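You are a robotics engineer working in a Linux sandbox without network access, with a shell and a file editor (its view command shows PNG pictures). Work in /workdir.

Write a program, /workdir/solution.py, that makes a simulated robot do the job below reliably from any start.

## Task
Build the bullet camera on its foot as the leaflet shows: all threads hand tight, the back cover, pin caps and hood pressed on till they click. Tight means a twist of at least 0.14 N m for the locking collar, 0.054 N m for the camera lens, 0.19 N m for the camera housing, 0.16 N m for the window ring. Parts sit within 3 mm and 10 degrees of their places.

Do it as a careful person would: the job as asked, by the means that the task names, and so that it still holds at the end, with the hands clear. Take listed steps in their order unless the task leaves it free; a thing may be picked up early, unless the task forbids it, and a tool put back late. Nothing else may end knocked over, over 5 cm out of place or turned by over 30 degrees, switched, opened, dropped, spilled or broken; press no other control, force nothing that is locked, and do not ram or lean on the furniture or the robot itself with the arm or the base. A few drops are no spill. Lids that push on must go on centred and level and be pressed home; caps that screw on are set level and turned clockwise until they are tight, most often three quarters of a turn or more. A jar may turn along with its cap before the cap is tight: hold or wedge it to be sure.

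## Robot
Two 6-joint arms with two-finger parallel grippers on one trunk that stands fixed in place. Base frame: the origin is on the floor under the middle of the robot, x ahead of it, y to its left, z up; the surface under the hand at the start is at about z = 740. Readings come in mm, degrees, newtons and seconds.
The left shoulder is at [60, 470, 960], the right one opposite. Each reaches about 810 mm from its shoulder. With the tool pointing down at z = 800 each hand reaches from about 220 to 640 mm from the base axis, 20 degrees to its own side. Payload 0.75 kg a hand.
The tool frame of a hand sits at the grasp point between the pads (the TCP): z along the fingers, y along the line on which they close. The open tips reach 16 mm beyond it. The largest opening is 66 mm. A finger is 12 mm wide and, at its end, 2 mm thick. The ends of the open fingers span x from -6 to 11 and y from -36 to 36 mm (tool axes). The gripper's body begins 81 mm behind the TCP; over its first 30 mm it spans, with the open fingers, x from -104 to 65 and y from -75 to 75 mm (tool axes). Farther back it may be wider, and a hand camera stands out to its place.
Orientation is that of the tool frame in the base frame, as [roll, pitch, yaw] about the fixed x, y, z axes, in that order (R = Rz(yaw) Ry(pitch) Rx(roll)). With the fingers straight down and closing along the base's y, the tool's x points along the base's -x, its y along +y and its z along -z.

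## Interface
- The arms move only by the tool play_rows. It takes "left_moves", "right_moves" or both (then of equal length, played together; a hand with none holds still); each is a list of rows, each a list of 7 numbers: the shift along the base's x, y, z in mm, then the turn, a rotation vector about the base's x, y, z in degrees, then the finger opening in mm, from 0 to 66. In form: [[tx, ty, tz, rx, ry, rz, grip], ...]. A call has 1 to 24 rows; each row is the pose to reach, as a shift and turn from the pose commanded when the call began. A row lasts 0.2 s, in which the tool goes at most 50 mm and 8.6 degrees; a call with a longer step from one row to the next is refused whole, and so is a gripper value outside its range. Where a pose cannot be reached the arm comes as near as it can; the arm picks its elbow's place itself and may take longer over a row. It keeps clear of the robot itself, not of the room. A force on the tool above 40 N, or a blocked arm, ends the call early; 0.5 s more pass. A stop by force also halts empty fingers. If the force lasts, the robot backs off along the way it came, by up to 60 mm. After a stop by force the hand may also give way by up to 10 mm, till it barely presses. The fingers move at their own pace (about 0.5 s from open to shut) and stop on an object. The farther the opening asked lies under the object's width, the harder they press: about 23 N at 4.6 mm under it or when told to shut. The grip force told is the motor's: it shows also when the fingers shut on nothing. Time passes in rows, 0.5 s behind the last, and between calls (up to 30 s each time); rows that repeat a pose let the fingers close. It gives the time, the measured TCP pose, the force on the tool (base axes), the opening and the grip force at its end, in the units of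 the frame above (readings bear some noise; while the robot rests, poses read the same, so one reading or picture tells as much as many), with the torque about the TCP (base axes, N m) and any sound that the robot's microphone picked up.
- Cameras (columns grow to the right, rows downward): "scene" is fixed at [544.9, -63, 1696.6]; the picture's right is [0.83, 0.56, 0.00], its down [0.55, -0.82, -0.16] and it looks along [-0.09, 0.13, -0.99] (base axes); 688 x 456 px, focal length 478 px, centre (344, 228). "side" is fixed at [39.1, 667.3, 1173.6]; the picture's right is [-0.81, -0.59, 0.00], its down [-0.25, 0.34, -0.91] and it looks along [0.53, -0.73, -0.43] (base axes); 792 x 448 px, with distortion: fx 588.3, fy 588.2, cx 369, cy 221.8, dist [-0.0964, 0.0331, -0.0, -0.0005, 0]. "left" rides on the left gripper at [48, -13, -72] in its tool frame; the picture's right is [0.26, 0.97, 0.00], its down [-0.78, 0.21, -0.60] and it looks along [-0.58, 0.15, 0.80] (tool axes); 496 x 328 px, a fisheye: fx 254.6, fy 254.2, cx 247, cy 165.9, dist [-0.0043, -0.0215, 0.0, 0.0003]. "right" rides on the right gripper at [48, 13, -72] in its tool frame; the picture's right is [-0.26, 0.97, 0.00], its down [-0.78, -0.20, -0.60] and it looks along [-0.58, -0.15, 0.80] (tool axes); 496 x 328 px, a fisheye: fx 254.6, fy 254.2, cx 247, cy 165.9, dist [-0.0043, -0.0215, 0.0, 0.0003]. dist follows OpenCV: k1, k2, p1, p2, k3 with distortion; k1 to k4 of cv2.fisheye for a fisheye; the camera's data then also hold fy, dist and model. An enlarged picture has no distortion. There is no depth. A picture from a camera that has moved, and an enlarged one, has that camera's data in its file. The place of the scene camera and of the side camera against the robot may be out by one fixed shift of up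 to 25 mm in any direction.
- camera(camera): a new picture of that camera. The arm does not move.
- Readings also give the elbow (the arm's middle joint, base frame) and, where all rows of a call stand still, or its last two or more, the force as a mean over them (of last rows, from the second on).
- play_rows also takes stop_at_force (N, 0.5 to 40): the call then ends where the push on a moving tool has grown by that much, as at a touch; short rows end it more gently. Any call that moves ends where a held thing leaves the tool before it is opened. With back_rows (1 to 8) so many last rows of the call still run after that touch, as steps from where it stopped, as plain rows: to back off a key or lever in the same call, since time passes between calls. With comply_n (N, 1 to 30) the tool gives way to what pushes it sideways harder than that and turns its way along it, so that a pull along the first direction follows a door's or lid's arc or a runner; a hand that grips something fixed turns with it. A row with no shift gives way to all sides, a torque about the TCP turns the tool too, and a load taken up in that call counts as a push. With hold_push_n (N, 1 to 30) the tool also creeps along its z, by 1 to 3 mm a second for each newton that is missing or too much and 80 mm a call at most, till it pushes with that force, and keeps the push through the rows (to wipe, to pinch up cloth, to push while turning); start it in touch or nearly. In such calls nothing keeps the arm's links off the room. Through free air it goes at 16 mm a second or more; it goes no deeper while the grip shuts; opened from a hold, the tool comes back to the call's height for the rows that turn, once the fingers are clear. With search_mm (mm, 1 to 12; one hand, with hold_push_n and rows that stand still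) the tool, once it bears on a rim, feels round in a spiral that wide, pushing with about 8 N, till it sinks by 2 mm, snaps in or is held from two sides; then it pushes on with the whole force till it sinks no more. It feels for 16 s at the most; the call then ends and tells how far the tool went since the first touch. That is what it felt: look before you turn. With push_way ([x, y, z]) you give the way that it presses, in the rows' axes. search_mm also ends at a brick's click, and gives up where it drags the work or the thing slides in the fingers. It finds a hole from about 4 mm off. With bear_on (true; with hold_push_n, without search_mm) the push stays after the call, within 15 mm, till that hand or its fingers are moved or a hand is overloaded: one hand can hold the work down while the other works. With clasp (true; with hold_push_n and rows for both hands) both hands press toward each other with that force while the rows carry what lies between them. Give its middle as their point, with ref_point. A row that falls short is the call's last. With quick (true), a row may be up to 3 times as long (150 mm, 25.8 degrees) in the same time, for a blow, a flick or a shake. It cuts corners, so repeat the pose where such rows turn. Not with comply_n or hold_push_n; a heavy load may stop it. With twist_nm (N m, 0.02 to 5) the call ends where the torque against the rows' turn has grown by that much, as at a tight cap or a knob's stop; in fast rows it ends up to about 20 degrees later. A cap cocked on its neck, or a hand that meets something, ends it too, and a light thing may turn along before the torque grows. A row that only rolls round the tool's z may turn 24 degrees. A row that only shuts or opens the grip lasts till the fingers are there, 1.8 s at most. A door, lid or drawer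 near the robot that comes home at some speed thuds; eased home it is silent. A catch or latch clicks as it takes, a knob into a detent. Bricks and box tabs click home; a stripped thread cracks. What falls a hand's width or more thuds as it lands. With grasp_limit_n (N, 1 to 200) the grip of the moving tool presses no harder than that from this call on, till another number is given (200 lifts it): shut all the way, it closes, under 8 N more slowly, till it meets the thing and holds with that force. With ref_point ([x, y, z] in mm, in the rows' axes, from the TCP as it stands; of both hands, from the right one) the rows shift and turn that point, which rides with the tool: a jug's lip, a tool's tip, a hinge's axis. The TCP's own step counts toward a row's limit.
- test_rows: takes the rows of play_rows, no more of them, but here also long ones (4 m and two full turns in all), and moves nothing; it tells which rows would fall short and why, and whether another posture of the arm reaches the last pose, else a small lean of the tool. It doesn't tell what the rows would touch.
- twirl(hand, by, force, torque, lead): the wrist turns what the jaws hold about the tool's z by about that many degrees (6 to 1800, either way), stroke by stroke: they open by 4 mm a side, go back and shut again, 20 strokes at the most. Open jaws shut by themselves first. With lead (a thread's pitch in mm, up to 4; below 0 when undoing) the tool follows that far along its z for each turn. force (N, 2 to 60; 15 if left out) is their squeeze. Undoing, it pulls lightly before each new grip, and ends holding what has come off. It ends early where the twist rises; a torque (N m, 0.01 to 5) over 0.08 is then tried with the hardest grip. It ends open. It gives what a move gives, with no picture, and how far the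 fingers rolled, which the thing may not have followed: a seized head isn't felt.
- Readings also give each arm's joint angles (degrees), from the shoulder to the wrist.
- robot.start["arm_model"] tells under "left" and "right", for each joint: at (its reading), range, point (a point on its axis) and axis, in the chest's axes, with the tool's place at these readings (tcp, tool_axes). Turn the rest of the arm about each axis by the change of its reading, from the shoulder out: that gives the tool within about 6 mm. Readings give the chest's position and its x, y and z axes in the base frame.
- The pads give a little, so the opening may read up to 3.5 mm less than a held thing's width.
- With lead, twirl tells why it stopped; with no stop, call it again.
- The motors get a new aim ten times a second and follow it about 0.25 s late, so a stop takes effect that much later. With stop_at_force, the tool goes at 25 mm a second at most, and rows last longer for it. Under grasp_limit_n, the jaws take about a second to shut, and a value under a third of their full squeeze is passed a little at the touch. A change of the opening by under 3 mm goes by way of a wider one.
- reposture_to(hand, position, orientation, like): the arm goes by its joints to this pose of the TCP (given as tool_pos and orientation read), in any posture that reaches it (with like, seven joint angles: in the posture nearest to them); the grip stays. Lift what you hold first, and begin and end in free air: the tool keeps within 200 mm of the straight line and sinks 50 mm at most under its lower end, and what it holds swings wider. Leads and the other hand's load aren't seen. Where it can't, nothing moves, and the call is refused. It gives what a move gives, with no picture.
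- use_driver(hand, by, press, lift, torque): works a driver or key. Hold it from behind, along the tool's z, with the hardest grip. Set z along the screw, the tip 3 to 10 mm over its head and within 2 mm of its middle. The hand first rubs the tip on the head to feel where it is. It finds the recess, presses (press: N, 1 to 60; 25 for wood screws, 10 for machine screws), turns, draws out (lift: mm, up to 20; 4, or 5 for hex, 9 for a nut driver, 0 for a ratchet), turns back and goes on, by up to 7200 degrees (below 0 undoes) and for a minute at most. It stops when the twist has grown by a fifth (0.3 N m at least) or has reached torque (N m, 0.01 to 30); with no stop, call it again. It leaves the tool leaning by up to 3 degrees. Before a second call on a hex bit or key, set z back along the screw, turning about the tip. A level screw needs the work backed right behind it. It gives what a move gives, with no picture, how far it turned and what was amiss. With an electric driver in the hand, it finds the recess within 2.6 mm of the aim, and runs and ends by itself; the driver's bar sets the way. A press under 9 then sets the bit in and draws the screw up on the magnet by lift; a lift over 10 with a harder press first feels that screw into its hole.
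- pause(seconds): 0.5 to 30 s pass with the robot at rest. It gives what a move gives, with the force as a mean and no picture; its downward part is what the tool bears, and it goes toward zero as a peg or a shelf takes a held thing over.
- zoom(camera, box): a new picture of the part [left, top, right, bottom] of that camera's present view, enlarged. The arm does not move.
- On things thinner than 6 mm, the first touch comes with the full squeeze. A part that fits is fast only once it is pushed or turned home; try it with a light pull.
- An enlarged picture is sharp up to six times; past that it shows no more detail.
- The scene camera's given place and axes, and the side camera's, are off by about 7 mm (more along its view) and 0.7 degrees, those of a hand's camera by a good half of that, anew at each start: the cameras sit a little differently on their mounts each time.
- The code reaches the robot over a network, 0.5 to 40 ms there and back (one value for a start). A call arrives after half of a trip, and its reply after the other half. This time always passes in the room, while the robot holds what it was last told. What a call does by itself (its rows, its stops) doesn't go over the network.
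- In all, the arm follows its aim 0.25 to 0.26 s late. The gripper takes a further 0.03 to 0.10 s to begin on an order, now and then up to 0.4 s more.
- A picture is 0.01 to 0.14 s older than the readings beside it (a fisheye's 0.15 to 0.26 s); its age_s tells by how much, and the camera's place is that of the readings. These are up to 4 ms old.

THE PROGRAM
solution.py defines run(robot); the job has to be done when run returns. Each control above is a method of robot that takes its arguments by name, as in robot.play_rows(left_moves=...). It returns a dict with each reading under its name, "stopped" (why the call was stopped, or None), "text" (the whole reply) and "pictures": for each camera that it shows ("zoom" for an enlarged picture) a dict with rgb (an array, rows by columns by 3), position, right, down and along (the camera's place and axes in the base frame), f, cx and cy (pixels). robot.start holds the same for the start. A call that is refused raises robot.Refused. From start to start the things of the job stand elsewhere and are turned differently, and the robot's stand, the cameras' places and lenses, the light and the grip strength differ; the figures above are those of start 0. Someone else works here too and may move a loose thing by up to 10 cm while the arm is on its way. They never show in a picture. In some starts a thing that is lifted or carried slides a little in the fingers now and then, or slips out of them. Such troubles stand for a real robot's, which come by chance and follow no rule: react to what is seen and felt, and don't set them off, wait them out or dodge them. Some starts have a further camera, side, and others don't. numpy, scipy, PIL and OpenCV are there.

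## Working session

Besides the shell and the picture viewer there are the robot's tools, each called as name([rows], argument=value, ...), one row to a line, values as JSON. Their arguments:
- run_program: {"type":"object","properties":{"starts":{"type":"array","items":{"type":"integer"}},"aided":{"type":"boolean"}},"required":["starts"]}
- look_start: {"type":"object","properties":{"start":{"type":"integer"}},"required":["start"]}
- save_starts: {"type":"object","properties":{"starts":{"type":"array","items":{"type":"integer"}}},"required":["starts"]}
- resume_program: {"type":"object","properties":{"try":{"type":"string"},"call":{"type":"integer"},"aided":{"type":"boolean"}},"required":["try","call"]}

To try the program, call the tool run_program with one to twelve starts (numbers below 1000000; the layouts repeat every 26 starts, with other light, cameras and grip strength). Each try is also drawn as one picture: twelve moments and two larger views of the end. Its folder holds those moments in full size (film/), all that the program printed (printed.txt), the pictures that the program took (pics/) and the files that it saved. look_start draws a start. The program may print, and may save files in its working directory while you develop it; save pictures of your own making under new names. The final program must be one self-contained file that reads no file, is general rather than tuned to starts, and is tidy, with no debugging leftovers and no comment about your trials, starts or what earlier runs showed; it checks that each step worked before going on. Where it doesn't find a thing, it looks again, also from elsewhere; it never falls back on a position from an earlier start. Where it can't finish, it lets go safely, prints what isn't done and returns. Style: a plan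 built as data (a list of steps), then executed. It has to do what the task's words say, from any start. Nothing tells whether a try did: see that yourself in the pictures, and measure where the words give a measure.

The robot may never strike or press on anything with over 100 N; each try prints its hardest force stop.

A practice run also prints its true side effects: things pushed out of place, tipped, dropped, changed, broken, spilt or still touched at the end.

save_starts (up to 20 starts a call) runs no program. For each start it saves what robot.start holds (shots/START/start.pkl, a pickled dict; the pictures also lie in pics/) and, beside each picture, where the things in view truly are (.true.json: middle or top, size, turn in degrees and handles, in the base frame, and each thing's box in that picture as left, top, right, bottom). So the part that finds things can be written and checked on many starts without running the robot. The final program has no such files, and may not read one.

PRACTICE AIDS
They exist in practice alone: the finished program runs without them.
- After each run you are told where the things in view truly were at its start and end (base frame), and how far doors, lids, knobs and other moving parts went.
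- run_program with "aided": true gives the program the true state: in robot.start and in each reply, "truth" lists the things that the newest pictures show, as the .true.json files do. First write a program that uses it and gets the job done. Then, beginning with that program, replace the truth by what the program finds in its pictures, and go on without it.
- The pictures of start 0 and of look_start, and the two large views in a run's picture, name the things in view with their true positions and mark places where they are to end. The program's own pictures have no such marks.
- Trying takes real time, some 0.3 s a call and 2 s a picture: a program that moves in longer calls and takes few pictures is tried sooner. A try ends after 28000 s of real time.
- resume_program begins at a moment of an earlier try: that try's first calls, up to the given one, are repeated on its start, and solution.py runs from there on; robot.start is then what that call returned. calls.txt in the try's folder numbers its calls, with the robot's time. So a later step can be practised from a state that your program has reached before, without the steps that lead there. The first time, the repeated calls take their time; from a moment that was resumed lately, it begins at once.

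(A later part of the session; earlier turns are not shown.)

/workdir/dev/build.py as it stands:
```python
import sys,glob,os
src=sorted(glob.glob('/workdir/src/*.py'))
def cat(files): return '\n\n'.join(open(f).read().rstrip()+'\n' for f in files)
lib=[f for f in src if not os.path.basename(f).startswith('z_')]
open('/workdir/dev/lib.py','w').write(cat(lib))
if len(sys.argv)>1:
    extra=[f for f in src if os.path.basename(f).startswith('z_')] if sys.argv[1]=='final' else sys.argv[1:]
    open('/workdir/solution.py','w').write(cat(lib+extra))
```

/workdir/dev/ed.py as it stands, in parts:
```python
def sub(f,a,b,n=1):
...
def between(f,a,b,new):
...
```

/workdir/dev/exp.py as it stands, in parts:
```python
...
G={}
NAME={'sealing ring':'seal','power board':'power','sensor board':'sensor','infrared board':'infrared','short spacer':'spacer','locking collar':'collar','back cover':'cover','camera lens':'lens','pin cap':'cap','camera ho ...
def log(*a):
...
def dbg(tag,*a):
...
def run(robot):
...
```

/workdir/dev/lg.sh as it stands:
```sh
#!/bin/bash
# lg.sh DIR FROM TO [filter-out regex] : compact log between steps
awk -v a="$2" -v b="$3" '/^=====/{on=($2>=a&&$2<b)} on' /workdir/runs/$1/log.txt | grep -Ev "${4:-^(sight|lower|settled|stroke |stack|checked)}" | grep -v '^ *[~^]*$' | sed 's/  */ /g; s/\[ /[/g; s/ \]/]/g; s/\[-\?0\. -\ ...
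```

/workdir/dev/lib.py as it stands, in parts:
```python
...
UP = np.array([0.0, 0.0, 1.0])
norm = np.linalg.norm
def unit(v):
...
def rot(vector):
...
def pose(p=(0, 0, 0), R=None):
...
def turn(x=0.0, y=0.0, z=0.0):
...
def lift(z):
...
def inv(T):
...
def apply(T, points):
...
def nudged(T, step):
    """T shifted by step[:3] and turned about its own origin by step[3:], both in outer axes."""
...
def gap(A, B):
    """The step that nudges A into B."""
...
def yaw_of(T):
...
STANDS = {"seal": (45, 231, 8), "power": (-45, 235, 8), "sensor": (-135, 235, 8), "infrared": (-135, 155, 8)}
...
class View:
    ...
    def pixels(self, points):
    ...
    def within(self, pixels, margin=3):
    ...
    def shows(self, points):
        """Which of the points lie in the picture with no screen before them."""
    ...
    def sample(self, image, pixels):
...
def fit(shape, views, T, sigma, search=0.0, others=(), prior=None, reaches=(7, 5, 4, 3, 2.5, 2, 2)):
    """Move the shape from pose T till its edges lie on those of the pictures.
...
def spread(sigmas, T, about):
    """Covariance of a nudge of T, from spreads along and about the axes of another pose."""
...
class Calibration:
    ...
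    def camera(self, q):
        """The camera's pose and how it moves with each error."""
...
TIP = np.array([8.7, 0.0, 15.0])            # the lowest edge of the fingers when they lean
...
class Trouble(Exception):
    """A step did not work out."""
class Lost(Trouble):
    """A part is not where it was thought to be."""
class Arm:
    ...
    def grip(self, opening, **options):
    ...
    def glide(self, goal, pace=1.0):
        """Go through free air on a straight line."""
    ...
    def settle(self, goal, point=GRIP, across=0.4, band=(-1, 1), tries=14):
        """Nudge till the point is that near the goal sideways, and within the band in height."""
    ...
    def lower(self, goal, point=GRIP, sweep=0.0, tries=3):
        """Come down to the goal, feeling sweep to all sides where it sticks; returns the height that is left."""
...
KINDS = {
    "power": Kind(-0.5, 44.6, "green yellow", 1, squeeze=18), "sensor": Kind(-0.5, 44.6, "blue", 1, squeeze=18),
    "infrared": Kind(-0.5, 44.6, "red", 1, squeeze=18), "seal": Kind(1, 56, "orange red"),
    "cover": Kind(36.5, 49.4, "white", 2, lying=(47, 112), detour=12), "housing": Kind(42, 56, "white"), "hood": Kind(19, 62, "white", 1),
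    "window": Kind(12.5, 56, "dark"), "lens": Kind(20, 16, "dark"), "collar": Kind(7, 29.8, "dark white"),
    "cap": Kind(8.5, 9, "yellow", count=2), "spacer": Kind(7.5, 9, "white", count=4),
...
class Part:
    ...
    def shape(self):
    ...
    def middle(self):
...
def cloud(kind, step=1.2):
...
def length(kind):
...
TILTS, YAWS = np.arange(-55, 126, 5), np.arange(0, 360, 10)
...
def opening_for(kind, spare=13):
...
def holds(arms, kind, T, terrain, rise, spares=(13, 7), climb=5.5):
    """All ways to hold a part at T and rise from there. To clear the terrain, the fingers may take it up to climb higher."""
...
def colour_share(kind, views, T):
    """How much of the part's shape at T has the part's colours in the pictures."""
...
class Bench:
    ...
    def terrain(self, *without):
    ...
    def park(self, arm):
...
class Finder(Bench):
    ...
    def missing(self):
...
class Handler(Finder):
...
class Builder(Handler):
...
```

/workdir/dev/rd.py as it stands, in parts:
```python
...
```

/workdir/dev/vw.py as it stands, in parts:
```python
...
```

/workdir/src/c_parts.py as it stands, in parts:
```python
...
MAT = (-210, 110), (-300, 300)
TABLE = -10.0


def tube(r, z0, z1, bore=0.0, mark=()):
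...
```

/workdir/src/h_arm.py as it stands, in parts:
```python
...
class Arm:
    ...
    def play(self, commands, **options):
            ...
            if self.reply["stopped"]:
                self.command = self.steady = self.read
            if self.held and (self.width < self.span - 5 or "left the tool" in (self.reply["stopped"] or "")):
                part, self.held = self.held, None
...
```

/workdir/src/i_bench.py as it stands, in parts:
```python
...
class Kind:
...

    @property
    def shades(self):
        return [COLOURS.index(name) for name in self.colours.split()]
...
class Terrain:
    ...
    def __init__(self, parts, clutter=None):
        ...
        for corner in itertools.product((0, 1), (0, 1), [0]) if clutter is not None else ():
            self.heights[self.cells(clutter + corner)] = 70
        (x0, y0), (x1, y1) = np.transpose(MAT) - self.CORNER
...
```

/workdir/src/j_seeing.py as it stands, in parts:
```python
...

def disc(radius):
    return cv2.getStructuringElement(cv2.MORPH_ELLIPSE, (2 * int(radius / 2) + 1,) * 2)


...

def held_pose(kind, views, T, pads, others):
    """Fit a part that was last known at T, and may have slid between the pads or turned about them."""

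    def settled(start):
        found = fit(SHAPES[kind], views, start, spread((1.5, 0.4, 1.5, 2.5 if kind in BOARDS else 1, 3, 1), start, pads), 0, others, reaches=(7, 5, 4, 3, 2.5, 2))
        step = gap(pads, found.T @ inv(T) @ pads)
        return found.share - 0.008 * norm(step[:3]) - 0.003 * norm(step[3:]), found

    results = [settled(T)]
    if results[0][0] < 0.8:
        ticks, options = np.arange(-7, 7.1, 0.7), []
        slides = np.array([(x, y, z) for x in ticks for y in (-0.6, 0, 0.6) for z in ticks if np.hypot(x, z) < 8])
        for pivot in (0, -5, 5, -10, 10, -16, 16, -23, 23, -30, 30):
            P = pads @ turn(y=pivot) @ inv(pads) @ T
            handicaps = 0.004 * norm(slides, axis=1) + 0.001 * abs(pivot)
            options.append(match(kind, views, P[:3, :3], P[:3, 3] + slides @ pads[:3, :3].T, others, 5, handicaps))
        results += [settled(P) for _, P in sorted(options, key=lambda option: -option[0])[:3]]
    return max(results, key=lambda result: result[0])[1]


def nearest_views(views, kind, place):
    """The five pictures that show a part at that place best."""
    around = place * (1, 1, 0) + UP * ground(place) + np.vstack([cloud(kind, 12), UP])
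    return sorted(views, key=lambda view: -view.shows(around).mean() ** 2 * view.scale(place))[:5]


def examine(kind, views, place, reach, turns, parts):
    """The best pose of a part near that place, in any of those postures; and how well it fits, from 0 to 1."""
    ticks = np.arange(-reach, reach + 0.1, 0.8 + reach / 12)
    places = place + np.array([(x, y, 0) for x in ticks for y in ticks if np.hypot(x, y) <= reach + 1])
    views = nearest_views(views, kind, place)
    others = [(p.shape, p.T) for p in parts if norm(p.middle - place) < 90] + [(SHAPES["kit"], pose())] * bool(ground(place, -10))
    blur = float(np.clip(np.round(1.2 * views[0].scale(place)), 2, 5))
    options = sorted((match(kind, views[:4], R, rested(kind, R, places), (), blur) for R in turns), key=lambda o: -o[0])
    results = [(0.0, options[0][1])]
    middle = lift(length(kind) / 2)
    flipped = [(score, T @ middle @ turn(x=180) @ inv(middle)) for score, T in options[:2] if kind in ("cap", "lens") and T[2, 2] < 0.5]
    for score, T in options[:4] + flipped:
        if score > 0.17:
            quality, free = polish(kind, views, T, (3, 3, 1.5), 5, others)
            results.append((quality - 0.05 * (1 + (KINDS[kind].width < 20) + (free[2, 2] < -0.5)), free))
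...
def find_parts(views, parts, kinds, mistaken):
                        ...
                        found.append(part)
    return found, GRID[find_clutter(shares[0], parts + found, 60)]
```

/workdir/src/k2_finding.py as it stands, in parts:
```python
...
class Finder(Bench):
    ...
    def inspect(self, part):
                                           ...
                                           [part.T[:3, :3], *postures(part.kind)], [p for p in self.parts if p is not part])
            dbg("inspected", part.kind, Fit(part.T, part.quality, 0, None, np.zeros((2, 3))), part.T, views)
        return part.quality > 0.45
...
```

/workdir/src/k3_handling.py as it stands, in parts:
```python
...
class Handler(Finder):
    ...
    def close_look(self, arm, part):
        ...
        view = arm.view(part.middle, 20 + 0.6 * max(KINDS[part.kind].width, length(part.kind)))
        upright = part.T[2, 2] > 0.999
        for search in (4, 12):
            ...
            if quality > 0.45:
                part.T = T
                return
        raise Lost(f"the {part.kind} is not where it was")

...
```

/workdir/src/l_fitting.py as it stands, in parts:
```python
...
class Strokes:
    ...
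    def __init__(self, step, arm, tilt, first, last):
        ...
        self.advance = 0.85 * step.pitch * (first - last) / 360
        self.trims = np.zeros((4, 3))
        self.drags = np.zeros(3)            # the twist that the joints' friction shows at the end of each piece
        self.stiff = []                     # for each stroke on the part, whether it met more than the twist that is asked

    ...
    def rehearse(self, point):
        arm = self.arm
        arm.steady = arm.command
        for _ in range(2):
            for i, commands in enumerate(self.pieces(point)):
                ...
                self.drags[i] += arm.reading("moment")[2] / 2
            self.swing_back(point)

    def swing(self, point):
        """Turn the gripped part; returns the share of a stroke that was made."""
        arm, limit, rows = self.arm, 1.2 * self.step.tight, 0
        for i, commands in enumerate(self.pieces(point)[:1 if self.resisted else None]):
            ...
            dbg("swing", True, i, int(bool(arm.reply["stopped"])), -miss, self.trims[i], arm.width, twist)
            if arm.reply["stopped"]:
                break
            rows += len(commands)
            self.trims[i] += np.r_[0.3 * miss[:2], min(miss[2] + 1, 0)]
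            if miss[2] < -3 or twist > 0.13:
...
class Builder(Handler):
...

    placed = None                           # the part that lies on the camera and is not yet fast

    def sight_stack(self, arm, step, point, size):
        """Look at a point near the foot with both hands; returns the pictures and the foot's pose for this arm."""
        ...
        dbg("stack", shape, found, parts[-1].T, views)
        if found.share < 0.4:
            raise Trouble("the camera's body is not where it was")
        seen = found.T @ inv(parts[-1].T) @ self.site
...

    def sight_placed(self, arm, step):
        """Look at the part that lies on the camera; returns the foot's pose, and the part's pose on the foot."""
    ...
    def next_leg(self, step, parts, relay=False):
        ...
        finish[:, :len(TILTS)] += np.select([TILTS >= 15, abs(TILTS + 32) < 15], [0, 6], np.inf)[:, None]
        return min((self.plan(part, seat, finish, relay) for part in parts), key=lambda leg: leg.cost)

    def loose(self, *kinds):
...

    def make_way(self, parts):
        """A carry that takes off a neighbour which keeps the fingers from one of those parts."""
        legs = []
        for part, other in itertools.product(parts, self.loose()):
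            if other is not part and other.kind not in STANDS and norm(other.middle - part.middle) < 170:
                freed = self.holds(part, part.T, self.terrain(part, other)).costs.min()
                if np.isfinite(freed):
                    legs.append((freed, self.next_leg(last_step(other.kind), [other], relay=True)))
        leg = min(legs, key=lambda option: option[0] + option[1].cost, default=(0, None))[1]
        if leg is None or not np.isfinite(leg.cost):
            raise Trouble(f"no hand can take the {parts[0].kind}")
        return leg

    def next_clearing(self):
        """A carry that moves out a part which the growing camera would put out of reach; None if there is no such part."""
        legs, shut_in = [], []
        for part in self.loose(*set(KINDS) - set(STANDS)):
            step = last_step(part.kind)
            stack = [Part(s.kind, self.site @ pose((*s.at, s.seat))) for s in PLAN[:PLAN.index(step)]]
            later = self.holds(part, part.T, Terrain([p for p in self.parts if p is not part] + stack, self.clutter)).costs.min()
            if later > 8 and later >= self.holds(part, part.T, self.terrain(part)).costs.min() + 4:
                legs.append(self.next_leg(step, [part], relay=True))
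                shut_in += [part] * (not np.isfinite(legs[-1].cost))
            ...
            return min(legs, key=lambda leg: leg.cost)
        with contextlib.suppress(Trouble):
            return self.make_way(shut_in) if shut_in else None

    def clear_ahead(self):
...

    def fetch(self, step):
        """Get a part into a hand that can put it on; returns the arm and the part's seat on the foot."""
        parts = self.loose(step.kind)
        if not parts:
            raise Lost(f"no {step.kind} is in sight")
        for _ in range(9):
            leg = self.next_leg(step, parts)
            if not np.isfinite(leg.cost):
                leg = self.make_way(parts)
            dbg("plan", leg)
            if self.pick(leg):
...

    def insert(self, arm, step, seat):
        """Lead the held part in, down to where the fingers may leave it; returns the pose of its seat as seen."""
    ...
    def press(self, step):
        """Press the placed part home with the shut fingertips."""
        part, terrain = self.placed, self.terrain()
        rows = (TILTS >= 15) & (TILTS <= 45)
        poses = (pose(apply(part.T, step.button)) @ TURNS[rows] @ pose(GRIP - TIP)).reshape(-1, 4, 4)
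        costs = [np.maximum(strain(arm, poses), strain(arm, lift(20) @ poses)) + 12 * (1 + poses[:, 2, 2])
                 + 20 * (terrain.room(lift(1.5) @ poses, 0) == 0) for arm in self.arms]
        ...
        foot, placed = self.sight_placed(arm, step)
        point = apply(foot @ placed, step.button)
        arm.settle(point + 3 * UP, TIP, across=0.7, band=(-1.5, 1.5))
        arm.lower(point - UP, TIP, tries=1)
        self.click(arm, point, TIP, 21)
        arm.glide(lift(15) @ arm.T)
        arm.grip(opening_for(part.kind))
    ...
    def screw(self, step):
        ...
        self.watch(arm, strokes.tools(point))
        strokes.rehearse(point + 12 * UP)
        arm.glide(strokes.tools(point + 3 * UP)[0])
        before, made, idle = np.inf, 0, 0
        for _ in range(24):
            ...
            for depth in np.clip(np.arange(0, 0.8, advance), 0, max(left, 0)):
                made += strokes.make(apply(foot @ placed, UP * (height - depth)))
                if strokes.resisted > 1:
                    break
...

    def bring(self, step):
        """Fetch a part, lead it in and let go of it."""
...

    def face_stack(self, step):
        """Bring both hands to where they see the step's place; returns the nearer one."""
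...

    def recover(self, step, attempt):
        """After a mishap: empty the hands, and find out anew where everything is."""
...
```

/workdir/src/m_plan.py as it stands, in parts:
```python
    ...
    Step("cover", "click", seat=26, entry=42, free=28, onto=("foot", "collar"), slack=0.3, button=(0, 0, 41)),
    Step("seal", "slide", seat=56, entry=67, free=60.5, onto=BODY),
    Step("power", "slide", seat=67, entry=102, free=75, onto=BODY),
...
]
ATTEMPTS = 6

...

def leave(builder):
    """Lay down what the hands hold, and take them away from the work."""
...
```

```bash
cd /workdir; cp -r src /tmp/src_037; cat > /tmp/e1.py <<'E'
import sys; sys.path.insert(0,'dev'); from ed import *
# held pose
between('src/j_seeing.py','def held_pose(','def nearest_views(','''def held_pose(kind, views, T, pads, others):
    """Fit a part that was last known at T, and may have slid between the pads or turned about them."""
    small = KINDS[kind].width < 10          # little shows of its tilt

    def settled(start):
        sigma = spread((1.5, 0.4, 1.5, 2.5 if kind in BOARDS else 1, 1 if small else 3, 1), start, pads)
        found = fit(SHAPES[kind], views, start, sigma, 0, others, reaches=(7, 5, 4, 3, 2.5, 2))
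        step = gap(pads, found.T @ inv(T) @ pads)
        return found.share - 0.008 * norm(step[:3]) - (0.012 if small else 0.003) * norm(step[3:]), found

    results = [settled(T)]
    if results[0][0] < 0.8:
        ticks, options = np.arange(-7, 7.1, 0.7), []
        slides = np.array([(x, y, z) for x in ticks for y in (-0.6, 0, 0.6) for z in ticks if np.hypot(x, z) < 8])
        for pivot in (0, -5, 5, -10, 10, -16, 16, -23, 23, -30, 30):
            P = pads @ turn(y=pivot) @ inv(pads) @ T
            handicaps = 0.004 * norm(slides, axis=1) + 0.001 * abs(pivot)
            options.append(match(kind, views, P[:3, :3], P[:3, 3] + slides @ pads[:3, :3].T, others, 5, handicaps))
        results += [settled(P) for _, P in options[:1] + sorted(options[1:], key=lambda option: -option[0])[:3]]
    return max(results, key=lambda result: result[0])[1]


def end_for_end(kind, T):
    return T @ lift(length(kind)) @ turn(x=180)


def seam_shows(view, T):
    """How much darker than the wall beside it the line is where the seam of a housing at T would run."""
    out = np.array([rot(UP * a)[:, 0] for a in range(0, 360, 5)])
    points = apply(T, 28 * out[:, None] + UP * (SEAM + np.arange(-4, 4.1, 0.25))[:, None])
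    seen = view.shows(points[:, 16]) & ((unit(view.T[:3, 3] - points[:, 16]) * (out @ T[:3, :3].T)).sum(1) > 0.35)
    if seen.sum() < 3:
        return 0.0
    light = np.log(view.sample(view.rgb, view.pixels(points[seen])).mean(2) + 10).mean(0)
    return (np.minimum(light[:-12], light[12:]) - light[6:-6]).max()


def right_way_round(kind, views, T):
    """T, or T end for end if the part is a housing whose seam says so."""
    other = end_for_end(kind, T)
    return other if kind == "housing" and max(seam_shows(view, other) - seam_shows(view, T) for view in views) > 0.06 else T


''')
sub('src/j_seeing.py','''    middle = lift(length(kind) / 2)
    flipped = [(score, T @ middle @ turn(x=180) @ inv(middle)) for''','''    flipped = [(score, end_for_end(kind, T)) for''')
sub('src/c_parts.py','TABLE = -10.0\n','TABLE = -10.0\nSEAM = 20.2                                 # where a thin line runs round the housing\n')
sub('src/k2_finding.py','''            dbg("inspected"''','''            part.T = right_way_round(part.kind, views, part.T)
            dbg("inspected"''')
sub('src/k3_handling.py','''                part.T = T
                return
''','''                part.T = right_way_round(part.kind, [view], T)
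                return
''')
sub('src/k3_handling.py','upright = part.T[2, 2] > 0.999','upright = abs(part.T[2, 2]) > 0.999')
# stop handling
sub('src/h_arm.py','''                self.command = self.steady = self.read
''','''                self.assume(np.zeros(6))
                self.steady = self.command
''')
E
python /tmp/e1.py; cat dev/ed.py; grep -n "def spread" -A8 src/*.py
```

```text
def sub(f,a,b,n=1):
    s=open(f).read(); assert a in s,(f,a); open(f,'w').write(s.replace(a,b) if n==0 else s.replace(a,b,n))
def between(f,a,b,new):
    s=open(f).read(); i=s.index(a); j=s.index(b,i) if b else len(s); open(f,'w').write(s[:i]+new+s[j:])
src/f_calibration.py:14:def spread(sigmas, T, about):
src/f_calibration.py-15-    """Covariance of a nudge of T, from spreads along and about the axes of another pose."""
src/f_calibration.py-16-    A = carried(T[:3, 3] - about[:3, 3]) @ np.kron(np.eye(2), about[:3, :3])
src/f_calibration.py-17-    return A @ np.diag(np.square(sigmas)) @ A.T
src/f_calibration.py-18-
src/f_calibration.py-19-
src/f_calibration.py-20-def locate(view, shape, doubt, search=0.0, reaches=(7, 5, 4, 3, 2.5, 2, 2)):
src/f_calibration.py-21-    """The pose of the view's camera, from a shape that stands at the origin of the view's frame."""
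src/f_calibration.py-22-    A = carried(-view.T[:3, 3])
```

```bash
cd /workdir; cat dev/replay.py; cat /tmp/t6.py; dev/lg.sh 037_start6 8 10 '^(sight|settled|lower|stack)' | head -40; grep "^found" runs/037_start6/log.txt | head -20
```

```text
"""replay.py RUNDIR [cur] : run that try's solution (or the present one) on its recorded replies, in /tmp/rp_startN"""
import sys,os,pickle,glob,cv2,shutil
class End(BaseException): pass
class Replay:
    class Refused(Exception): pass
    def __init__(s,d,hook=None):
        s.d=d; s.calls=[]; s.i=0; s.hook=hook
        with open(d+'/calls.pkl','rb') as h:
            while True:
                try: s.calls.append(pickle.load(h))
                except EOFError: break
        s.files=[f for f in sorted(glob.glob(d+'/pics/*.png'),key=lambda f:int(os.path.basename(f).split('_')[0])) if '/000_' not in f]
        s.start=s.fill(0,pickle.load(open(d+'/start.pkl','rb')))
    def fill(s,n,r):
        r=dict(r); r['pictures']={c:dict(p) for c,p in r['pictures'].items()}
        for c,p in r['pictures'].items():
            f=s.files.pop(0) if n else f'{s.d}/pics/000_{c}.png'; assert c in f,(n,c,f); p['rgb']=cv2.imread(f)[...,::-1].copy()
        return r
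    def __getattr__(s,name):
        def call(**kw):
            if s.i>=len(s.calls): raise End('end of record')
            n,nm,k,r=s.calls[s.i]; s.i+=1
            if nm!=name: raise End(f'call {n}: {name} instead of {nm}')
            if s.hook: s.hook(n)
            return s.fill(n,r)
        return call
def module(d,cur=False):
    import types
    w='/tmp/rp_start'+d.split('start')[-1]; shutil.rmtree(w,True); os.makedirs(w); os.chdir(w)
    f='/workdir/solution.py' if cur else d+'/solution.py'; m=types.ModuleType('sol'); sys.modules['sol']=m
    exec(compile(open(f).read(),f,'exec'),m.__dict__); return m
if __name__=='__main__':
    d='/workdir/runs/'+sys.argv[1]; m=module(d,len(sys.argv)>2)
    try: m.run(Replay(d))
    except End as e: print(e)
import sys; sys.path.insert(0,'/workdir/dev')
from plan1 import *
import vw
b,K=bench(6); V=vw.views('037_start6'); v=V[max(V)]
b.parts=[Part(*p) for p in v[6]]
sp=[p for p in b.parts if p.kind=='spacer' and not p.fitted and p.T[2,2]<0.5][0]
print(sp.T.round(2),sp.middle, K)
ter=b.terrain(sp)
flip=lift(11)@turn(x=180)
for name,T in (('as is',sp.T),('flipped',sp.T@flip)):
  for dz in (0,1,2,3):
    h=holds(b.arms,'spacer',T@lift(dz),ter,28); c=h.costs; print(name,dz,np.isfinite(c).sum(),c.min())
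for dy in (1,2,3,4,5,6):
    h=holds(b.arms,'spacer',pose((0,-dy,0))@sp.T,ter,28); c=h.costs; print('dy',dy,np.isfinite(c).sum(),c.min())
h=holds(b.arms,'spacer',sp.T,ter,28,spares=(13,7,4)); print(h.costs.min())
h=holds(b.arms,'spacer',sp.T,ter,28)
for a,i,j in zip(*np.nonzero(np.isfinite(h.costs))): print((a,int(TILTS[i]) if i<len(TILTS) else 'E',int(YAWS[j]),round(h.costs[a,i,j],1)),end='')
print(); print(b.free_spots(sp,ter))
leg=b.next_leg(PLAN[8],[sp]); print(leg.cost)
sp.T=sp.T@flip; leg=b.next_leg(PLAN[8],[sp]); print(leg.cost,leg.last)
===== 8 spacer t 1276.8 call 1057 cpu 161 real 1991 rss 252
TROUBLE no hand can take the spacer
checked infrared 0.69
checked housing 0.9
checked hood 0.92
checked lens 0.86
checked cap 0.92
checked cap 0.86
checked spacer 0.74
checked window 0.69
TROUBLE no hand can take the spacer
checked infrared 0.67
checked housing 0.92
checked hood 0.89
checked lens 0.91
checked cap 0.9
checked cap 0.91
checked spacer 0.74
checked window 0.78
TROUBLE no hand can take the spacer
checked infrared 0.67
checked housing 0.91
checked hood 0.92
checked lens 0.84
checked cap 0.78
checked cap 0.88
checked spacer 0.72
checked window 0.7
TROUBLE no hand can take the spacer
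checked infrared 0.69
checked housing 0.92
checked hood 0.92
checked lens 0.85
checked cap 0.91
checked cap 0.81
checked spacer 0.72
checked window 0.77
TROUBLE no hand can take the spacer
checked infrared 0.67
checked housing 0.9
found cover q0.81 [-216.   33.   28.] t0 y-2 TRUE -216 33 -10.0 y178 t0
found housing q0.93 [-136. -266.   27.] t0 y-0 TRUE -136 -266 0.0 y178 t0
found hood q0.91 [  35. -259.   24.] t0 y-178 TRUE 34 -258 -0.5 y-179 t0
found window q0.68 [-220.  -62.    5.] t20 y-0 TRUE -219 -62 -3.0 y-83 t19
found collar q0.74 [-214. -157.    4.] t40 y1 TRUE -214 -157 -2.0 y-15 t41
found lens q0.86 [  80. -169.   13.] t0 y-0 TRUE 79 -169 0.0 y179 t0
found cap q0.93 [-112.   82.    6.] t0 y0 TRUE -112 82 0.0 y-38 t0
found cap q0.87 [-60.   3.   6.] t0 y0 TRUE -60 3 0.0 y76 t0
found spacer q0.85 [-134. -134.    5.] t0 y0 TRUE -134 -134 -0.5 y10 t0
found spacer q0.81 [ 65. 292.   6.] t0 y-0 TRUE 65 292 -0.5 y-66 t0
found spacer q0.74 [-198. -255.    6.] t0 y0 TRUE -197 -254 -0.5 y5 t0
found spacer q0.68 [ -50. -308.   -5.] t86 y-3 TRUE -50 -307 -11.5 y-122 t90
found window q0.66 [-223.  -93.    5.] t18 y-0 TRUE -223 -92 -4.0 y-63 t17
```

```bash
cd /workdir; cat > /tmp/rp6.py <<'E'
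import sys; sys.path.insert(0,'/workdir/dev')
import replay,pickle,numpy as np
d='/workdir/runs/037_start6'; m=replay.module(d)
def hook(n):
    if n==1058:
        b=m.G['b']; b.robot=None
        for a in b.arms: a.robot=None
        pickle.dump(dict(parts=[(p.kind,p.T,p.fitted) for p in b.parts],clutter=b.clutter,site=b.site,models=[{k:v for k,v in a.model.__dict__.items()} for a in b.arms]),open('/tmp/s6.pkl','wb'))
        raise replay.End('saved')
try: m.run(replay.Replay(d,hook))
except replay.End as e: print(e)
E
time python /tmp/rp6.py 2>&1 | tail -3; cat > /tmp/t7.py <<'E'
import sys; sys.path.insert(0,'/workdir/dev')
from plan1 import *
b,K=bench(6); s=pickle.load(open('/tmp/s6.pkl','rb'))
b.parts=[Part(*p) for p in s['parts']]; b.clutter=s['clutter']; b.site=s['site']
for a,mm in zip(b.arms,s['models']): a.model.__dict__.update(mm)
sp=[p for p in b.parts if p.kind=='spacer' and not p.fitted][0]
print(sp.T.round(2),norm(b.clutter[:,:2]-sp.middle[:2],axis=1).min())
for cl in (b.clutter,None):
  b.clutter=cl
  for f in range(2):
    h=b.holds(sp,sp.T,b.terrain(sp)); leg=b.next_leg(PLAN[8],[sp]); print(cl is None,f,np.isfinite(h.costs).sum(),h.costs.min(),leg.cost,leg.last); sp.T=end_for_end('spacer',sp.T)
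E
python dev/build.py; python /tmp/t7.py
```

```text
seal: the seal does not go in
spacer: the spacer has turned too far in the fingers
spacer: no hand can take the spacer
[[   0.82   -0.3     0.49  -52.75]
 [  -0.45    0.19    0.87 -312.05]
 [  -0.35   -0.94    0.02   -5.14]
 [   0.      0.      0.      1.  ]] 44.73605326366346
False 0 0 inf inf True
False 1 0 inf inf True
True 0 24 5.9749514240898955 21.027253245143946 False
True 1 50 4.213411144844613 12.587115539380848 True
real	2m0.687s
user	1m59.292s
sys	0m1.211s
```

```bash
cd /workdir; ls shots/6/pics; cat > /tmp/t8.py <<'E'
exec(open('/tmp/t7.py').read().split('sp=[')[0])
ter=b.terrain(); h=np.clip((ter.heights+10)*3,0,255).astype(np.uint8)
im=cv2.applyColorMap(h[::-1,::-1],cv2.COLORMAP_VIRIDIS); cv2.imwrite('/tmp/b.png',cv2.resize(im,None,fx=.6,fy=.6))
import json,glob
for t in truth(6):
    if t['name'] not in NAME: print(t['name'],np.array(t['centre'])-K,t['size'])
E
python /tmp/t8.py; python dev/mont.py /tmp/a.png 2 1.0 shots/6/pics/000_scene.png /tmp/b.png
```

```text
000_left.json
000_left.png
000_left.true.json
000_right.json
000_right.png
000_right.true.json
000_scene.json
000_scene.png
000_scene.true.json
000_side.json
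000_side.png
000_side.true.json
```

View /tmp/a.png

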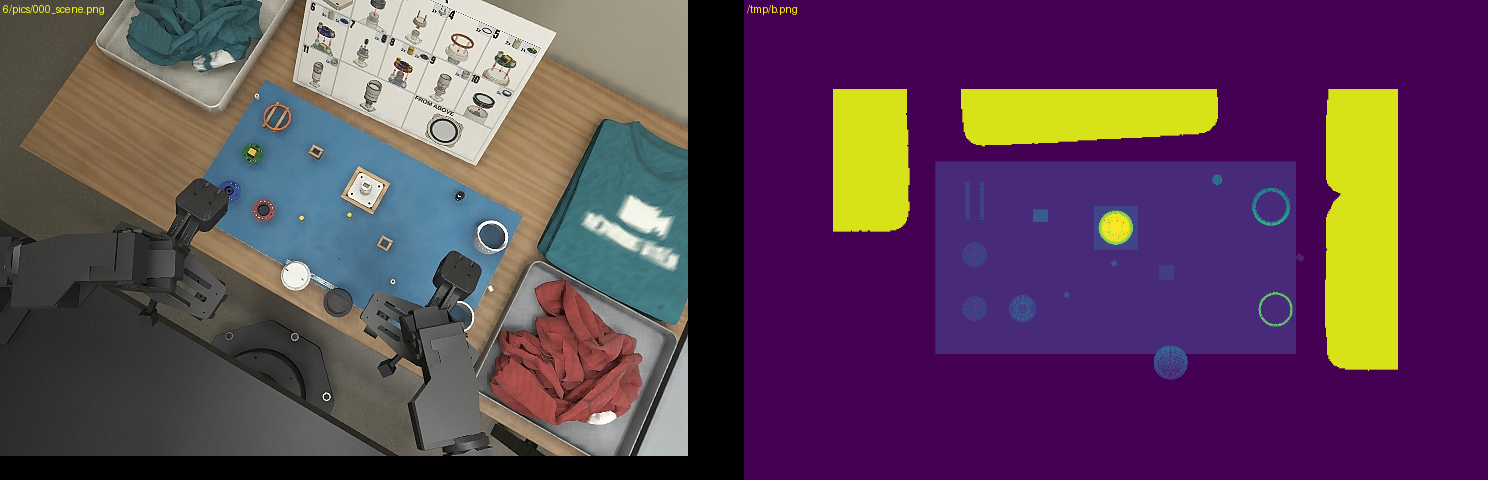

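```bash
cd /workdir; cat > /tmp/t9.py <<'E'
import sys; sys.path.insert(0,'/workdir/dev')
from sv import *
import lib,pickle,glob
print(open('/workdir/dev/sv.py').read()[:1500])
E
python /tmp/t9.py; ls runs/037_start6/pics | head -40 | tr '\n' ' '
```

```text
import sys,glob; sys.path.insert(0,"/workdir/dev")
from rd import *
NAME={'sealing ring':'seal','power board':'power','sensor board':'sensor','infrared board':'infrared','short spacer':'spacer','locking collar':'collar','back cover':'cover','camera lens':'lens','pin cap':'cap','camera housing':'housing','window ring':'window','sun hood':'hood'}
W=Shape().include(SHAPES['kit'],pose()).include(SHAPES['foot'],pose())
for n,at in STANDS.items(): W.include(SHAPES[n],pose(at))
STARTS=sorted(int(f.split('start')[1].split('/')[0]) for f in glob.glob('/workdir/runs/*/survey.pkl'))
def survey(s,verbose=False):
    OUT,K,Kt,bases=pickle.load(open(glob.glob(f'/workdir/runs/*_start{s}/survey.pkl')[-1],'rb')); vs=[]; tr=[]
    for name,lens,T,q,w,scr,truth in OUT:
        for t in truth or []:
            c=np.array(t['centre'])-Kt
            if t['name'] in NAME and not any(k==NAME[t['name']] and norm(c-cc)<3 for k,cc,_,_ in tr): tr.append((NAME[t['name']],c,t['tilt'],t['yaw']+90))
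        if name=='first': continue
        v=View(dict(lens,rgb=cv2.imdecode(lens['rgb'],1)),T,[(gripper_shape(round(w),0.8),S) for S in scr]); v.name=name; vs.append(v)
        if name=='scene':
            B=min(bases,key=lambda b:0); 
            K2=nudged(bases[0][1]@inv(bases[0][0]),0.5*gap(bases[0][1]@inv(bases[0][0]),bases[1][1]@inv(bases[1][0])))
            v.T=inv(K2)@camera_pose(lens); T0=v.T
            f=locate(v,W,np.diag([15,15,15,1,1,1])**2,60,(8,6,5,4,3,2.5,2,2)); v.T=f.T; fix=f.T@inv(camera_p
000_left.json 000_left.png 000_right.json 000_right.png 000_scene.json 000_scene.png 000_side.json 000_side.png 004_left.json 004_left.png 007_right.json 007_right.png 008_scene.json 008_scene.png 014_zoom.json 014_zoom.png 016_left.json 016_left.png 020_zoom.json 020_zoom.png 022_left.json 022_left.png 025_left.json 025_left.png 029_left.json 029_left.png 032_left.json 032_left.png 036_left.json 036_left.png 039_left.json 039_left.png 043_left.json 043_left.png 046_left.json 046_left.png 051_zoom.json 051_zoom.png 053_right.json 053_right.png 
```

```bash
cd /workdir; cat > /tmp/t9.py <<'E'
import sys; sys.path.insert(0,'/workdir/dev')
from sv import *
r=survey(32); vs=r[0] if isinstance(r,tuple) else r
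vs=[v for v in vs if v.name!='scene']
# plane sweep
xs,ys=np.meshgrid(np.arange(-260,260,3.),np.arange(-520,520,3.),indexing='ij')
best=np.full(xs.shape,1e9); H=np.zeros(xs.shape)
for h in range(-10,110,4):
    P=np.dstack([xs,ys,0*xs+h]); S=0;S2=0;N=0
    for v in vs:
        px=v.pixels(P); ok=v.within(px)
        ok&=cv2.resize(np.uint8(v.shows(P[1::3,1::3])),xs.shape[::-1],interpolation=cv2.INTER_NEAREST)>0
        c=np.log(v.sample(v.rgb,px)+20); c=c-0.7*c.mean(2,keepdims=True)*0
        S=S+c*ok[...,None]; S2=S2+c*c*ok[...,None]; N=N+ok
    n=np.maximum(N,1)[...,None]; var=(S2/n-(S/n)**2).sum(2)*N/np.maximum(N-1,1); var[N<3]=1
    var=cv2.blur(np.float32(var),(7,7)); b=var<best; best[b]=var[b]; H[b]=h
im=cv2.applyColorMap(np.uint8((H[::-1,::-1]+10)*2.1),cv2.COLORMAP_TURBO); im[best[::-1,::-1]>.5]=0
im=cv2.resize(im,None,fx=3,fy=3,interpolation=cv2.INTER_NEAREST)
bar=cv2.applyColorMap(np.uint8(np.tile(np.linspace(0,120,im.shape[1])*2.1,(30,1))),cv2.COLORMAP_TURBO)
for z in range(0,110,10): cv2.putText(bar,str(z),(int((z+10)/120*im.shape[1]),20),0,.5,(255,255,255),1)
cv2.imwrite('/tmp/a.png',np.vstack([im,bar]))
E
python /tmp/t9.py && echo ok
```

```text
ok
```

View /tmp/a.png

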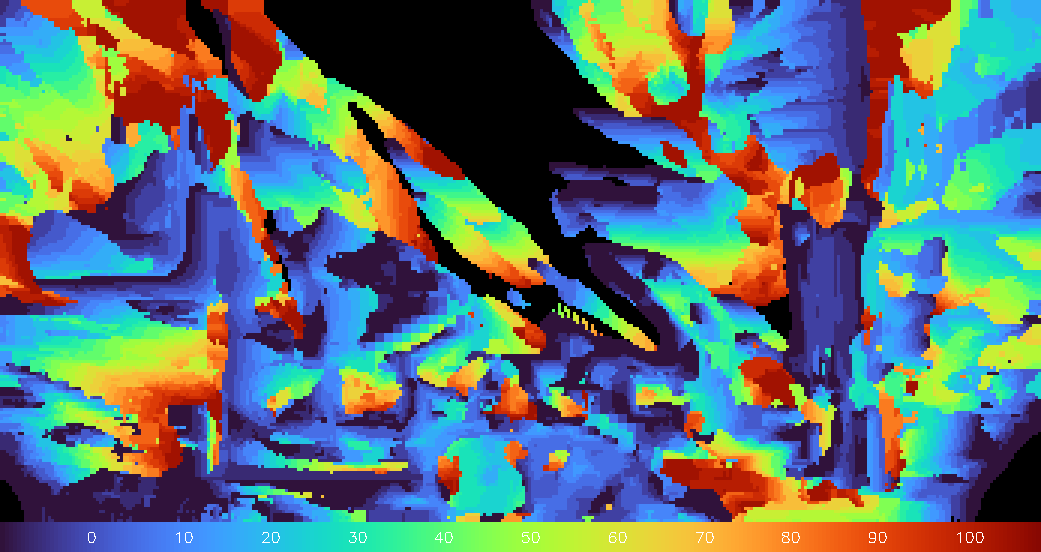

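```bash
cd /workdir; cat > /tmp/e2.py <<'E'
import sys; sys.path.insert(0,'dev'); from ed import *
F='src/l_fitting.py'
sub('src/i_bench.py','self.heights[self.cells(clutter + corner)] = 70','self.heights[self.cells(clutter + corner)] = clutter[:, 2]')
sub('src/j_seeing.py','GRID[find_clutter(shares[0], parts + found, 60)]\n','GRID[find_clutter(shares[0], parts + found, 60)] + UP * CLUTTER[0]\n')
sub('src/j_seeing.py','''

def disc(radius):''','''
CLUTTER = 70, 52, 36                        # how high other things are taken to be: as a rule, and where they hem in a part


def disc(radius):''')
sub(F,'''        return min((self.plan(part, seat, finish, relay) for part in parts), key=lambda leg: leg.cost)
''','''        legs = []
        for part in parts:
            options, alike = [], part.kind == "spacer" and part.T[2, 2] < 0.7      # either end of a spacer may be its top
            for part.T in [part.T] + [end_for_end(part.kind, part.T)] * int(alike):
                options.append((self.plan(part, seat, finish, relay), part.T))
            leg, part.T = min(options, key=lambda option: option[0].cost)
            legs.append(leg)
        return min(legs, key=lambda leg: leg.cost)
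''')
between(F,'    def make_way(','    def next_clearing(','''    def make_way(self, parts):
        """A carry that takes off a neighbour which keeps the fingers from one of those parts; None if there is none."""
        legs = []
        for part, other in itertools.product(parts, self.loose()):
            if other is not part and other.kind not in STANDS and norm(other.middle - part.middle) < 170:
                freed = self.holds(part, part.T, self.terrain(part, other)).costs.min()
                if np.isfinite(freed):
                    leg = self.next_leg(last_step(other.kind), [other], relay=True)
                    legs += [(freed + leg.cost, leg)] * int(np.isfinite(leg.cost))
        return min(legs, key=lambda option: option[0], default=(0, None))[1]

    def any_leg(self, step, parts):
        """The next carry of one of those parts or, at need, of a neighbour that is in the way."""
        near = cdist(self.clutter, [part.middle for part in parts]).min(1) < 200
        for self.clutter[near, 2] in CLUTTER:
            leg = self.next_leg(step, parts)
            leg = leg if np.isfinite(leg.cost) else self.make_way(parts)
            if leg:
                return leg
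        raise Trouble(f"no hand can take the {step.kind}")

''')
sub(F,'''        with contextlib.suppress(Trouble):
            return self.make_way(shut_in) if shut_in else None
''','''        return self.make_way(shut_in)
''')
sub(F,'''            leg = self.next_leg(step, parts)
            if not np.isfinite(leg.cost):
                leg = self.make_way(parts)
''','''            leg = self.any_leg(step, parts)
''')
sub(F,'''        for self.clutter[near, 2] in CLUTTER:
''','''        for height in CLUTTER:
            self.clutter[near, 2] = height
''')
sub(F,'''            for part.T in [part.T] + [end_for_end(part.kind, part.T)] * int(alike):
                options.append((self.plan(part, seat, finish, relay), part.T))
''','''            for T in [part.T] + [end_for_end(part.kind, part.T)] * int(alike):
                part.T = T
                options.append((self.plan(part, seat, finish, relay), T))
''')
between(F,'    def insert(','    @property\n    def caught','''    def descend(self, arm, step, seat, goal):
        """Lower the held part towards its seat and look; returns the seat as seen, and how far the part is off it."""
        point = arm.hold[:3, 3]
        left = arm.lower(goal[:3, 3] + UP * (step.free - step.seat), point, sweep=1.2, tries=8)
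        views, foot = self.sight_stack(arm, step, apply(arm.T, point), 48)
        self.measure_held(arm, views)
        dbg("inserted", left, gap(foot @ seat, arm.held.T))
        return foot @ seat, gap(foot @ seat, arm.held.T)

    def insert(self, arm, step, seat):
        """Lead the held part in, down to where the fingers may leave it; returns the pose of its seat as seen.

        A part that has entered is not drawn off again if that can be helped, as it could lift the camera out of its nest.
        """
        for _ in range(7):
            goal = self.hover(arm, step, seat)
            point, entry = arm.hold[:3, 3], goal[:3, 3] + UP * (step.entry - step.seat)
            arm.settle(entry + 7 * UP, point, across=1.5, band=(-3, 6), tries=5)
            arm.settle(entry + 3 * UP, point, across=step.slack, band=(-1.5, 1.5))
            for last in (False, False, True):
                goal, off = self.descend(arm, step, seat, goal)
                height, tilt = step.seat + off[2], norm(off[3:5])
                rim = height + KINDS[step.kind].width / 2 * np.radians(max(tilt - 4, 0))
                if rim > step.entry - 0.4 or norm(off[:2]) > 4.5:
                    break
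                if height < step.free + 2.5 or last and step.finish != "screw":
                    return goal
                if tilt > 3:
                    arm.glide(nudged(arm.held.T, np.r_[-off[:2], 1.5, -off[3:5] * min(1, 6 / tilt), 0]) @ inv(arm.hold))
                arm.settle(goal[:3, 3] + UP * (off[2] + 1.5), arm.hold[:3, 3], across=step.slack, tries=4)
            arm.glide(lift(step.entry - height + 8) @ arm.T)
        raise Trouble(f"the {step.kind} does not go in")

''')
sub('src/m_plan.py','seat=56, entry=67, free=60.5, onto=BODY)','seat=56, entry=64.5, free=61.5, onto=BODY, slack=0.5)')
# strokes
sub(F,'''        self.trims = np.zeros((4, 3))
        self.drags = np.zeros(3)            # the twist that the joints' friction shows at the end of each piece
''','''        self.trims = None                   # what each piece, and the way back, is shifted by
        self.drags = None                   # the twist that the joints' friction shows at the end of each piece
        self.rehearsed = False
''')
sub(F,'''        arm = self.arm
        arm.steady = arm.command
        for _ in range(2):''','''        """Learn the trims some way over the point, and come down to it."""
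        arm, point = self.arm, point + 12 * UP
        arm.glide(self.tools(point)[0])
        arm.steady, self.trims, self.drags = arm.command, np.zeros((4, 3)), np.zeros(3)
        for _ in range(2):''')
sub(F,'''            self.swing_back(point)

    def swing(''','''            self.swing_back(point)
        arm.glide(self.tools(point - 9 * UP)[0])
        self.rehearsed = True

    def swing(''')
sub(F,'''            if arm.reply["stopped"]:
                break
            rows''','''            if arm.reply["stopped"]:
                self.rehearsed = False      # after a stop it is not known where the joints are aimed
                break
            rows''')
sub(F,'''        strokes.rehearse(point + 12 * UP)
        arm.glide(strokes.tools(point + 3 * UP)[0])
        before''','''        strokes.rehearse(point)
        before''')
sub(F,'''                made += strokes.make(apply(foot @ placed, UP * (height - depth)))
''','''                point = apply(foot @ placed, UP * (height - depth))
                if not strokes.rehearsed:
                    strokes.rehearse(point)
                made += strokes.make(point)
''')
E
python /tmp/e2.py; grep -n "stopped" src/l_fitting.py
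```

```text
77:            dbg("swing", True, i, int(bool(arm.reply["stopped"])), -miss, self.trims[i], arm.width, twist)
78:            if arm.reply["stopped"]:
85:        self.stiff.append(bool(arm.reply["stopped"]) or twist > max(limit, 0.15))
```

```bash
cd /workdir; cat > /tmp/e3.py <<'E'
import sys; sys.path.insert(0,'dev'); from ed import *
F='src/l_fitting.py'
sub(F,'or last and step.finish != "screw":','or last and step.finish != "screw" and height < step.entry - 4:')
sub(F,'''    placed = None                           # the part that lies on the camera and is not yet fast
''','''    placed = None                           # the part that lies on the camera and is not yet fast
    tries = 0                               # how often it was tried to get that part home
''')
sub(F,'''    def fetch(self, step):
        """Get a part into a hand that can put it on; returns the arm and the part's seat on the foot."""
        parts = self.loose(step.kind)
''','''    def fetch(self, step, parts):
        """Get one of those parts into a hand that can put it on; returns the arm and the part's seat on the foot."""
''')
sub(F,'''    def sight_placed(self, arm, step):''','''    def sight_placed(self, arm, step, doubtful=False):''')
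sub(F,'''        if found.share < 0.4:
            raise Lost(f"the {part.kind} is not where it was put")''','''        if found.share * (min(1, 0.4 + colour_share(part.kind, views, found.T)) if doubtful else 1) < 0.4:
            raise Lost(f"the {part.kind} is not where it was put")''')
sub(F,'''        part, terrain = self.placed, self.terrain()
        rows = (TILTS >= 15) & (TILTS <= 45)
        poses = (pose(apply(part.T, step.button))''','''        part, terrain = self.placed, self.terrain()
        rim = cloud(part.kind)[norm(cloud(part.kind)[:, :2], axis=1) > KINDS[part.kind].width / 2 - 1.5]
        button, rows = step.button or rim[apply(part.T, rim)[:, 2].argmax()], (TILTS >= 15) & (TILTS <= 45)
        poses = (pose(apply(part.T, button))''')
sub(F,'''        point = apply(foot @ placed, step.button)
        arm.settle(point + 3 * UP, TIP, across=0.7, band=(-1.5, 1.5))
        arm.lower(point - UP, TIP, tries=1)
        self.click(arm, point, TIP, 21)
''','''        point, home = apply(foot @ placed, button), apply(foot @ pose((*step.at, step.seat)), button)
        arm.settle(point + 3 * UP, TIP, across=0.7, band=(-1.5, 1.5))
        arm.lower(np.r_[point[:2], home[2] + (step.finish == "click")], TIP, tries=1)
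        self.click(arm, point, TIP, 21 if step.finish == "click" else 3)
''')
sub(F,'"""Press the placed part home with the shut fingertips."""','"""Press the placed part home with the shut fingertips: at the step\'s button, or where its rim is highest."""')
between(F,'    def bring(','    def face_stack(','''    def leave_on_camera(self, arm):
        self.placed = arm.held
        self.let_go(arm, 8, 14)

    def bring(self, step, parts):
        """Fetch one of those parts, lead it in and let go of it."""
        self.placed, self.tries = None, 0
        arm, seat = self.fetch(step, parts)
        self.sounds.clear()
        goal = self.insert(arm, step, seat)
        if step.finish == "click" and KINDS[step.kind].width > 20:
            self.click(arm, goal[:3, 3], arm.hold[:3, 3], 15)
        self.leave_on_camera(arm)
        self.placed.T = self.site @ seat @ lift(0 if step.finish == "slide" or self.caught else step.free - step.seat)
        return arm

    def put_on(self, step):
        """Do one step of the leaflet, or what is left of it."""
        arm = self.face_stack(step) if self.placed else self.bring(step, self.loose(step.kind))
        part, seat, self.tries = self.placed, pose((*step.at, step.seat)), self.tries + 1
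        _, placed = self.sight_placed(arm, step)
        upside_down = step.kind == "collar" and self.tries == 1 and placed[2, 3] < step.seat + 1     # it fell past its thread
        if upside_down or self.tries > 2 and placed[2, 3] > (step.seat if step.finish == "slide" else step.free) + 1.5:
            part.T = end_for_end(part.kind, part.T) if upside_down else part.T
            self.bring(step, [part])
            raise Trouble(f"the {part.kind} had to be put on anew")
        if step.finish == "screw":
            self.screw(step)
        else:
            if norm(gap(seat, placed)[:3]) > 2.5 or step.finish == "click" and not self.caught:
                _, placed = self.sight_placed(self.press(step), step)
            off = gap(seat, placed)
            if norm(off[:3]) > 2.5 or step.finish == "click" and not self.caught and off[2] > 0.5:
                raise Trouble(f"the {part.kind} is not down on its seat")
        part.T = self.site @ seat @ turn(z=yaw_of(placed))
        part.fitted, self.placed = True, None

''')
between(F,'    def recover(',None,'''    def on_camera(self, part):
        return not part.fitted and norm((part.middle - self.site[:3, 3])[:2]) < 30 and part.T[2, 3] > 20

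    def stand_back(self, arm, step):
        """Empty a hand and take it away. A part that has entered its place stays there."""
        if not arm.held:
            arm.grip(max(opening_for(step.kind, 8), int(arm.width)))
        else:
            arm.held.T = arm.T @ arm.hold
            if self.on_camera(arm.held) and arm.held.T[2, 3] < step.entry - 1:
                self.leave_on_camera(arm)
            else:
                self.put_aside(arm)
        self.park(arm)

    def recover(self, step, attempt):
        """After a mishap: empty the hands, and find out anew where everything is."""
        for arm in sorted(self.arms, key=lambda arm: arm.T[2, 3]):
            self.stand_back(arm, step)
        if self.placed:
            with contextlib.suppress(Lost):
                self.sight_placed(self.face_stack(step), step, doubtful=True)
                return
        suspects = [part for part in self.parts if self.on_camera(part)]
        self.placed, self.parts = None, [part for part in self.parts if part not in suspects]
        self.survey(attempt)
        if step.kind in self.missing() or any(map(self.on_camera, self.parts)):
            self.seek_on_stack(step)

    def seek_on_stack(self, step):
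        """See whether the step's part lies on the camera."""
        self.placed = Part(step.kind, self.site @ pose((*step.at, step.free)))
        self.parts = [part for part in self.parts if not self.on_camera(part)] + [self.placed]
        try:
            self.sight_placed(self.face_stack(step), step, doubtful=True)
        except Lost:
            self.parts.remove(self.placed)
            self.placed = None
''')
sub(F,'''        suspects = [part for part in self.parts if self.on_camera(part)]
        self.placed, self.parts = None, [part for part in self.parts if part not in suspects]
''','''        self.placed, self.parts = None, [part for part in self.parts if not self.on_camera(part)]
''')
M='src/m_plan.py'
sub(M,'ATTEMPTS = 6','ATTEMPTS = 8')
between(M,'def leave(',None,'''def leave(builder, step):
    """Lay down what the hands hold, and take them away from the work."""
    for arm in sorted(builder.arms, key=lambda arm: arm.T[2, 3]):
        with contextlib.suppress(Trouble, builder.robot.Refused):
            builder.stand_back(arm, step)
''')
E
python /tmp/e3.py; cat dev/chk.py; python dev/build.py; python dev/chk.py
```

```text
"""chk.py [file]: undefined globals, unknown attributes, unused definitions"""
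import ast,sys,builtins,dis,types,re
f=sys.argv[1] if len(sys.argv)>1 else '/workdir/dev/lib.py'
src=open(f).read(); m=types.ModuleType('m'); sys.modules['m']=m; code=compile(src,f,'exec'); exec(code,m.__dict__)
def walk(c):
    yield c
    for k in c.co_consts:
        if isinstance(k,types.CodeType): yield from walk(k)
for c in walk(code):
    for i in dis.get_instructions(c):
        if i.opname=='LOAD_GLOBAL' and i.argval not in m.__dict__ and not hasattr(builtins,i.argval) and i.argval!='dbg': print('UNDEFINED',i.argval,'in',c.co_name)
tree=ast.parse(src); stored={n.attr for n in ast.walk(tree) if isinstance(n,ast.Attribute) and isinstance(n.ctx,ast.Store)}
for v in m.__dict__.values():
    if isinstance(v,type) and v.__module__=='m': stored|=set(dir(v))|set(getattr(v,'__annotations__',{}))
for n in ast.walk(tree):
    if isinstance(n,ast.Attribute) and isinstance(n.value,ast.Name) and n.value.id in('self','arm','part','step','leg','other','builder','view','found','strokes','terrain') and n.attr not in stored and not hasattr([],n.attr): print('ATTR',n.value.id,n.attr,n.lineno)
names=[n.name for n in ast.walk(tree) if isinstance(n,(ast.FunctionDef,ast.ClassDef))]+[k for k in m.__dict__ if k.isupper()]
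for n in names:
    if len(re.findall(r'\b'+n+r'\b',src))<2 and not n.startswith('__'): print('UNUSED',n)
UNUSED wrap
UNUSED Builder
UNUSED carry_out
UNUSED take_stock
```

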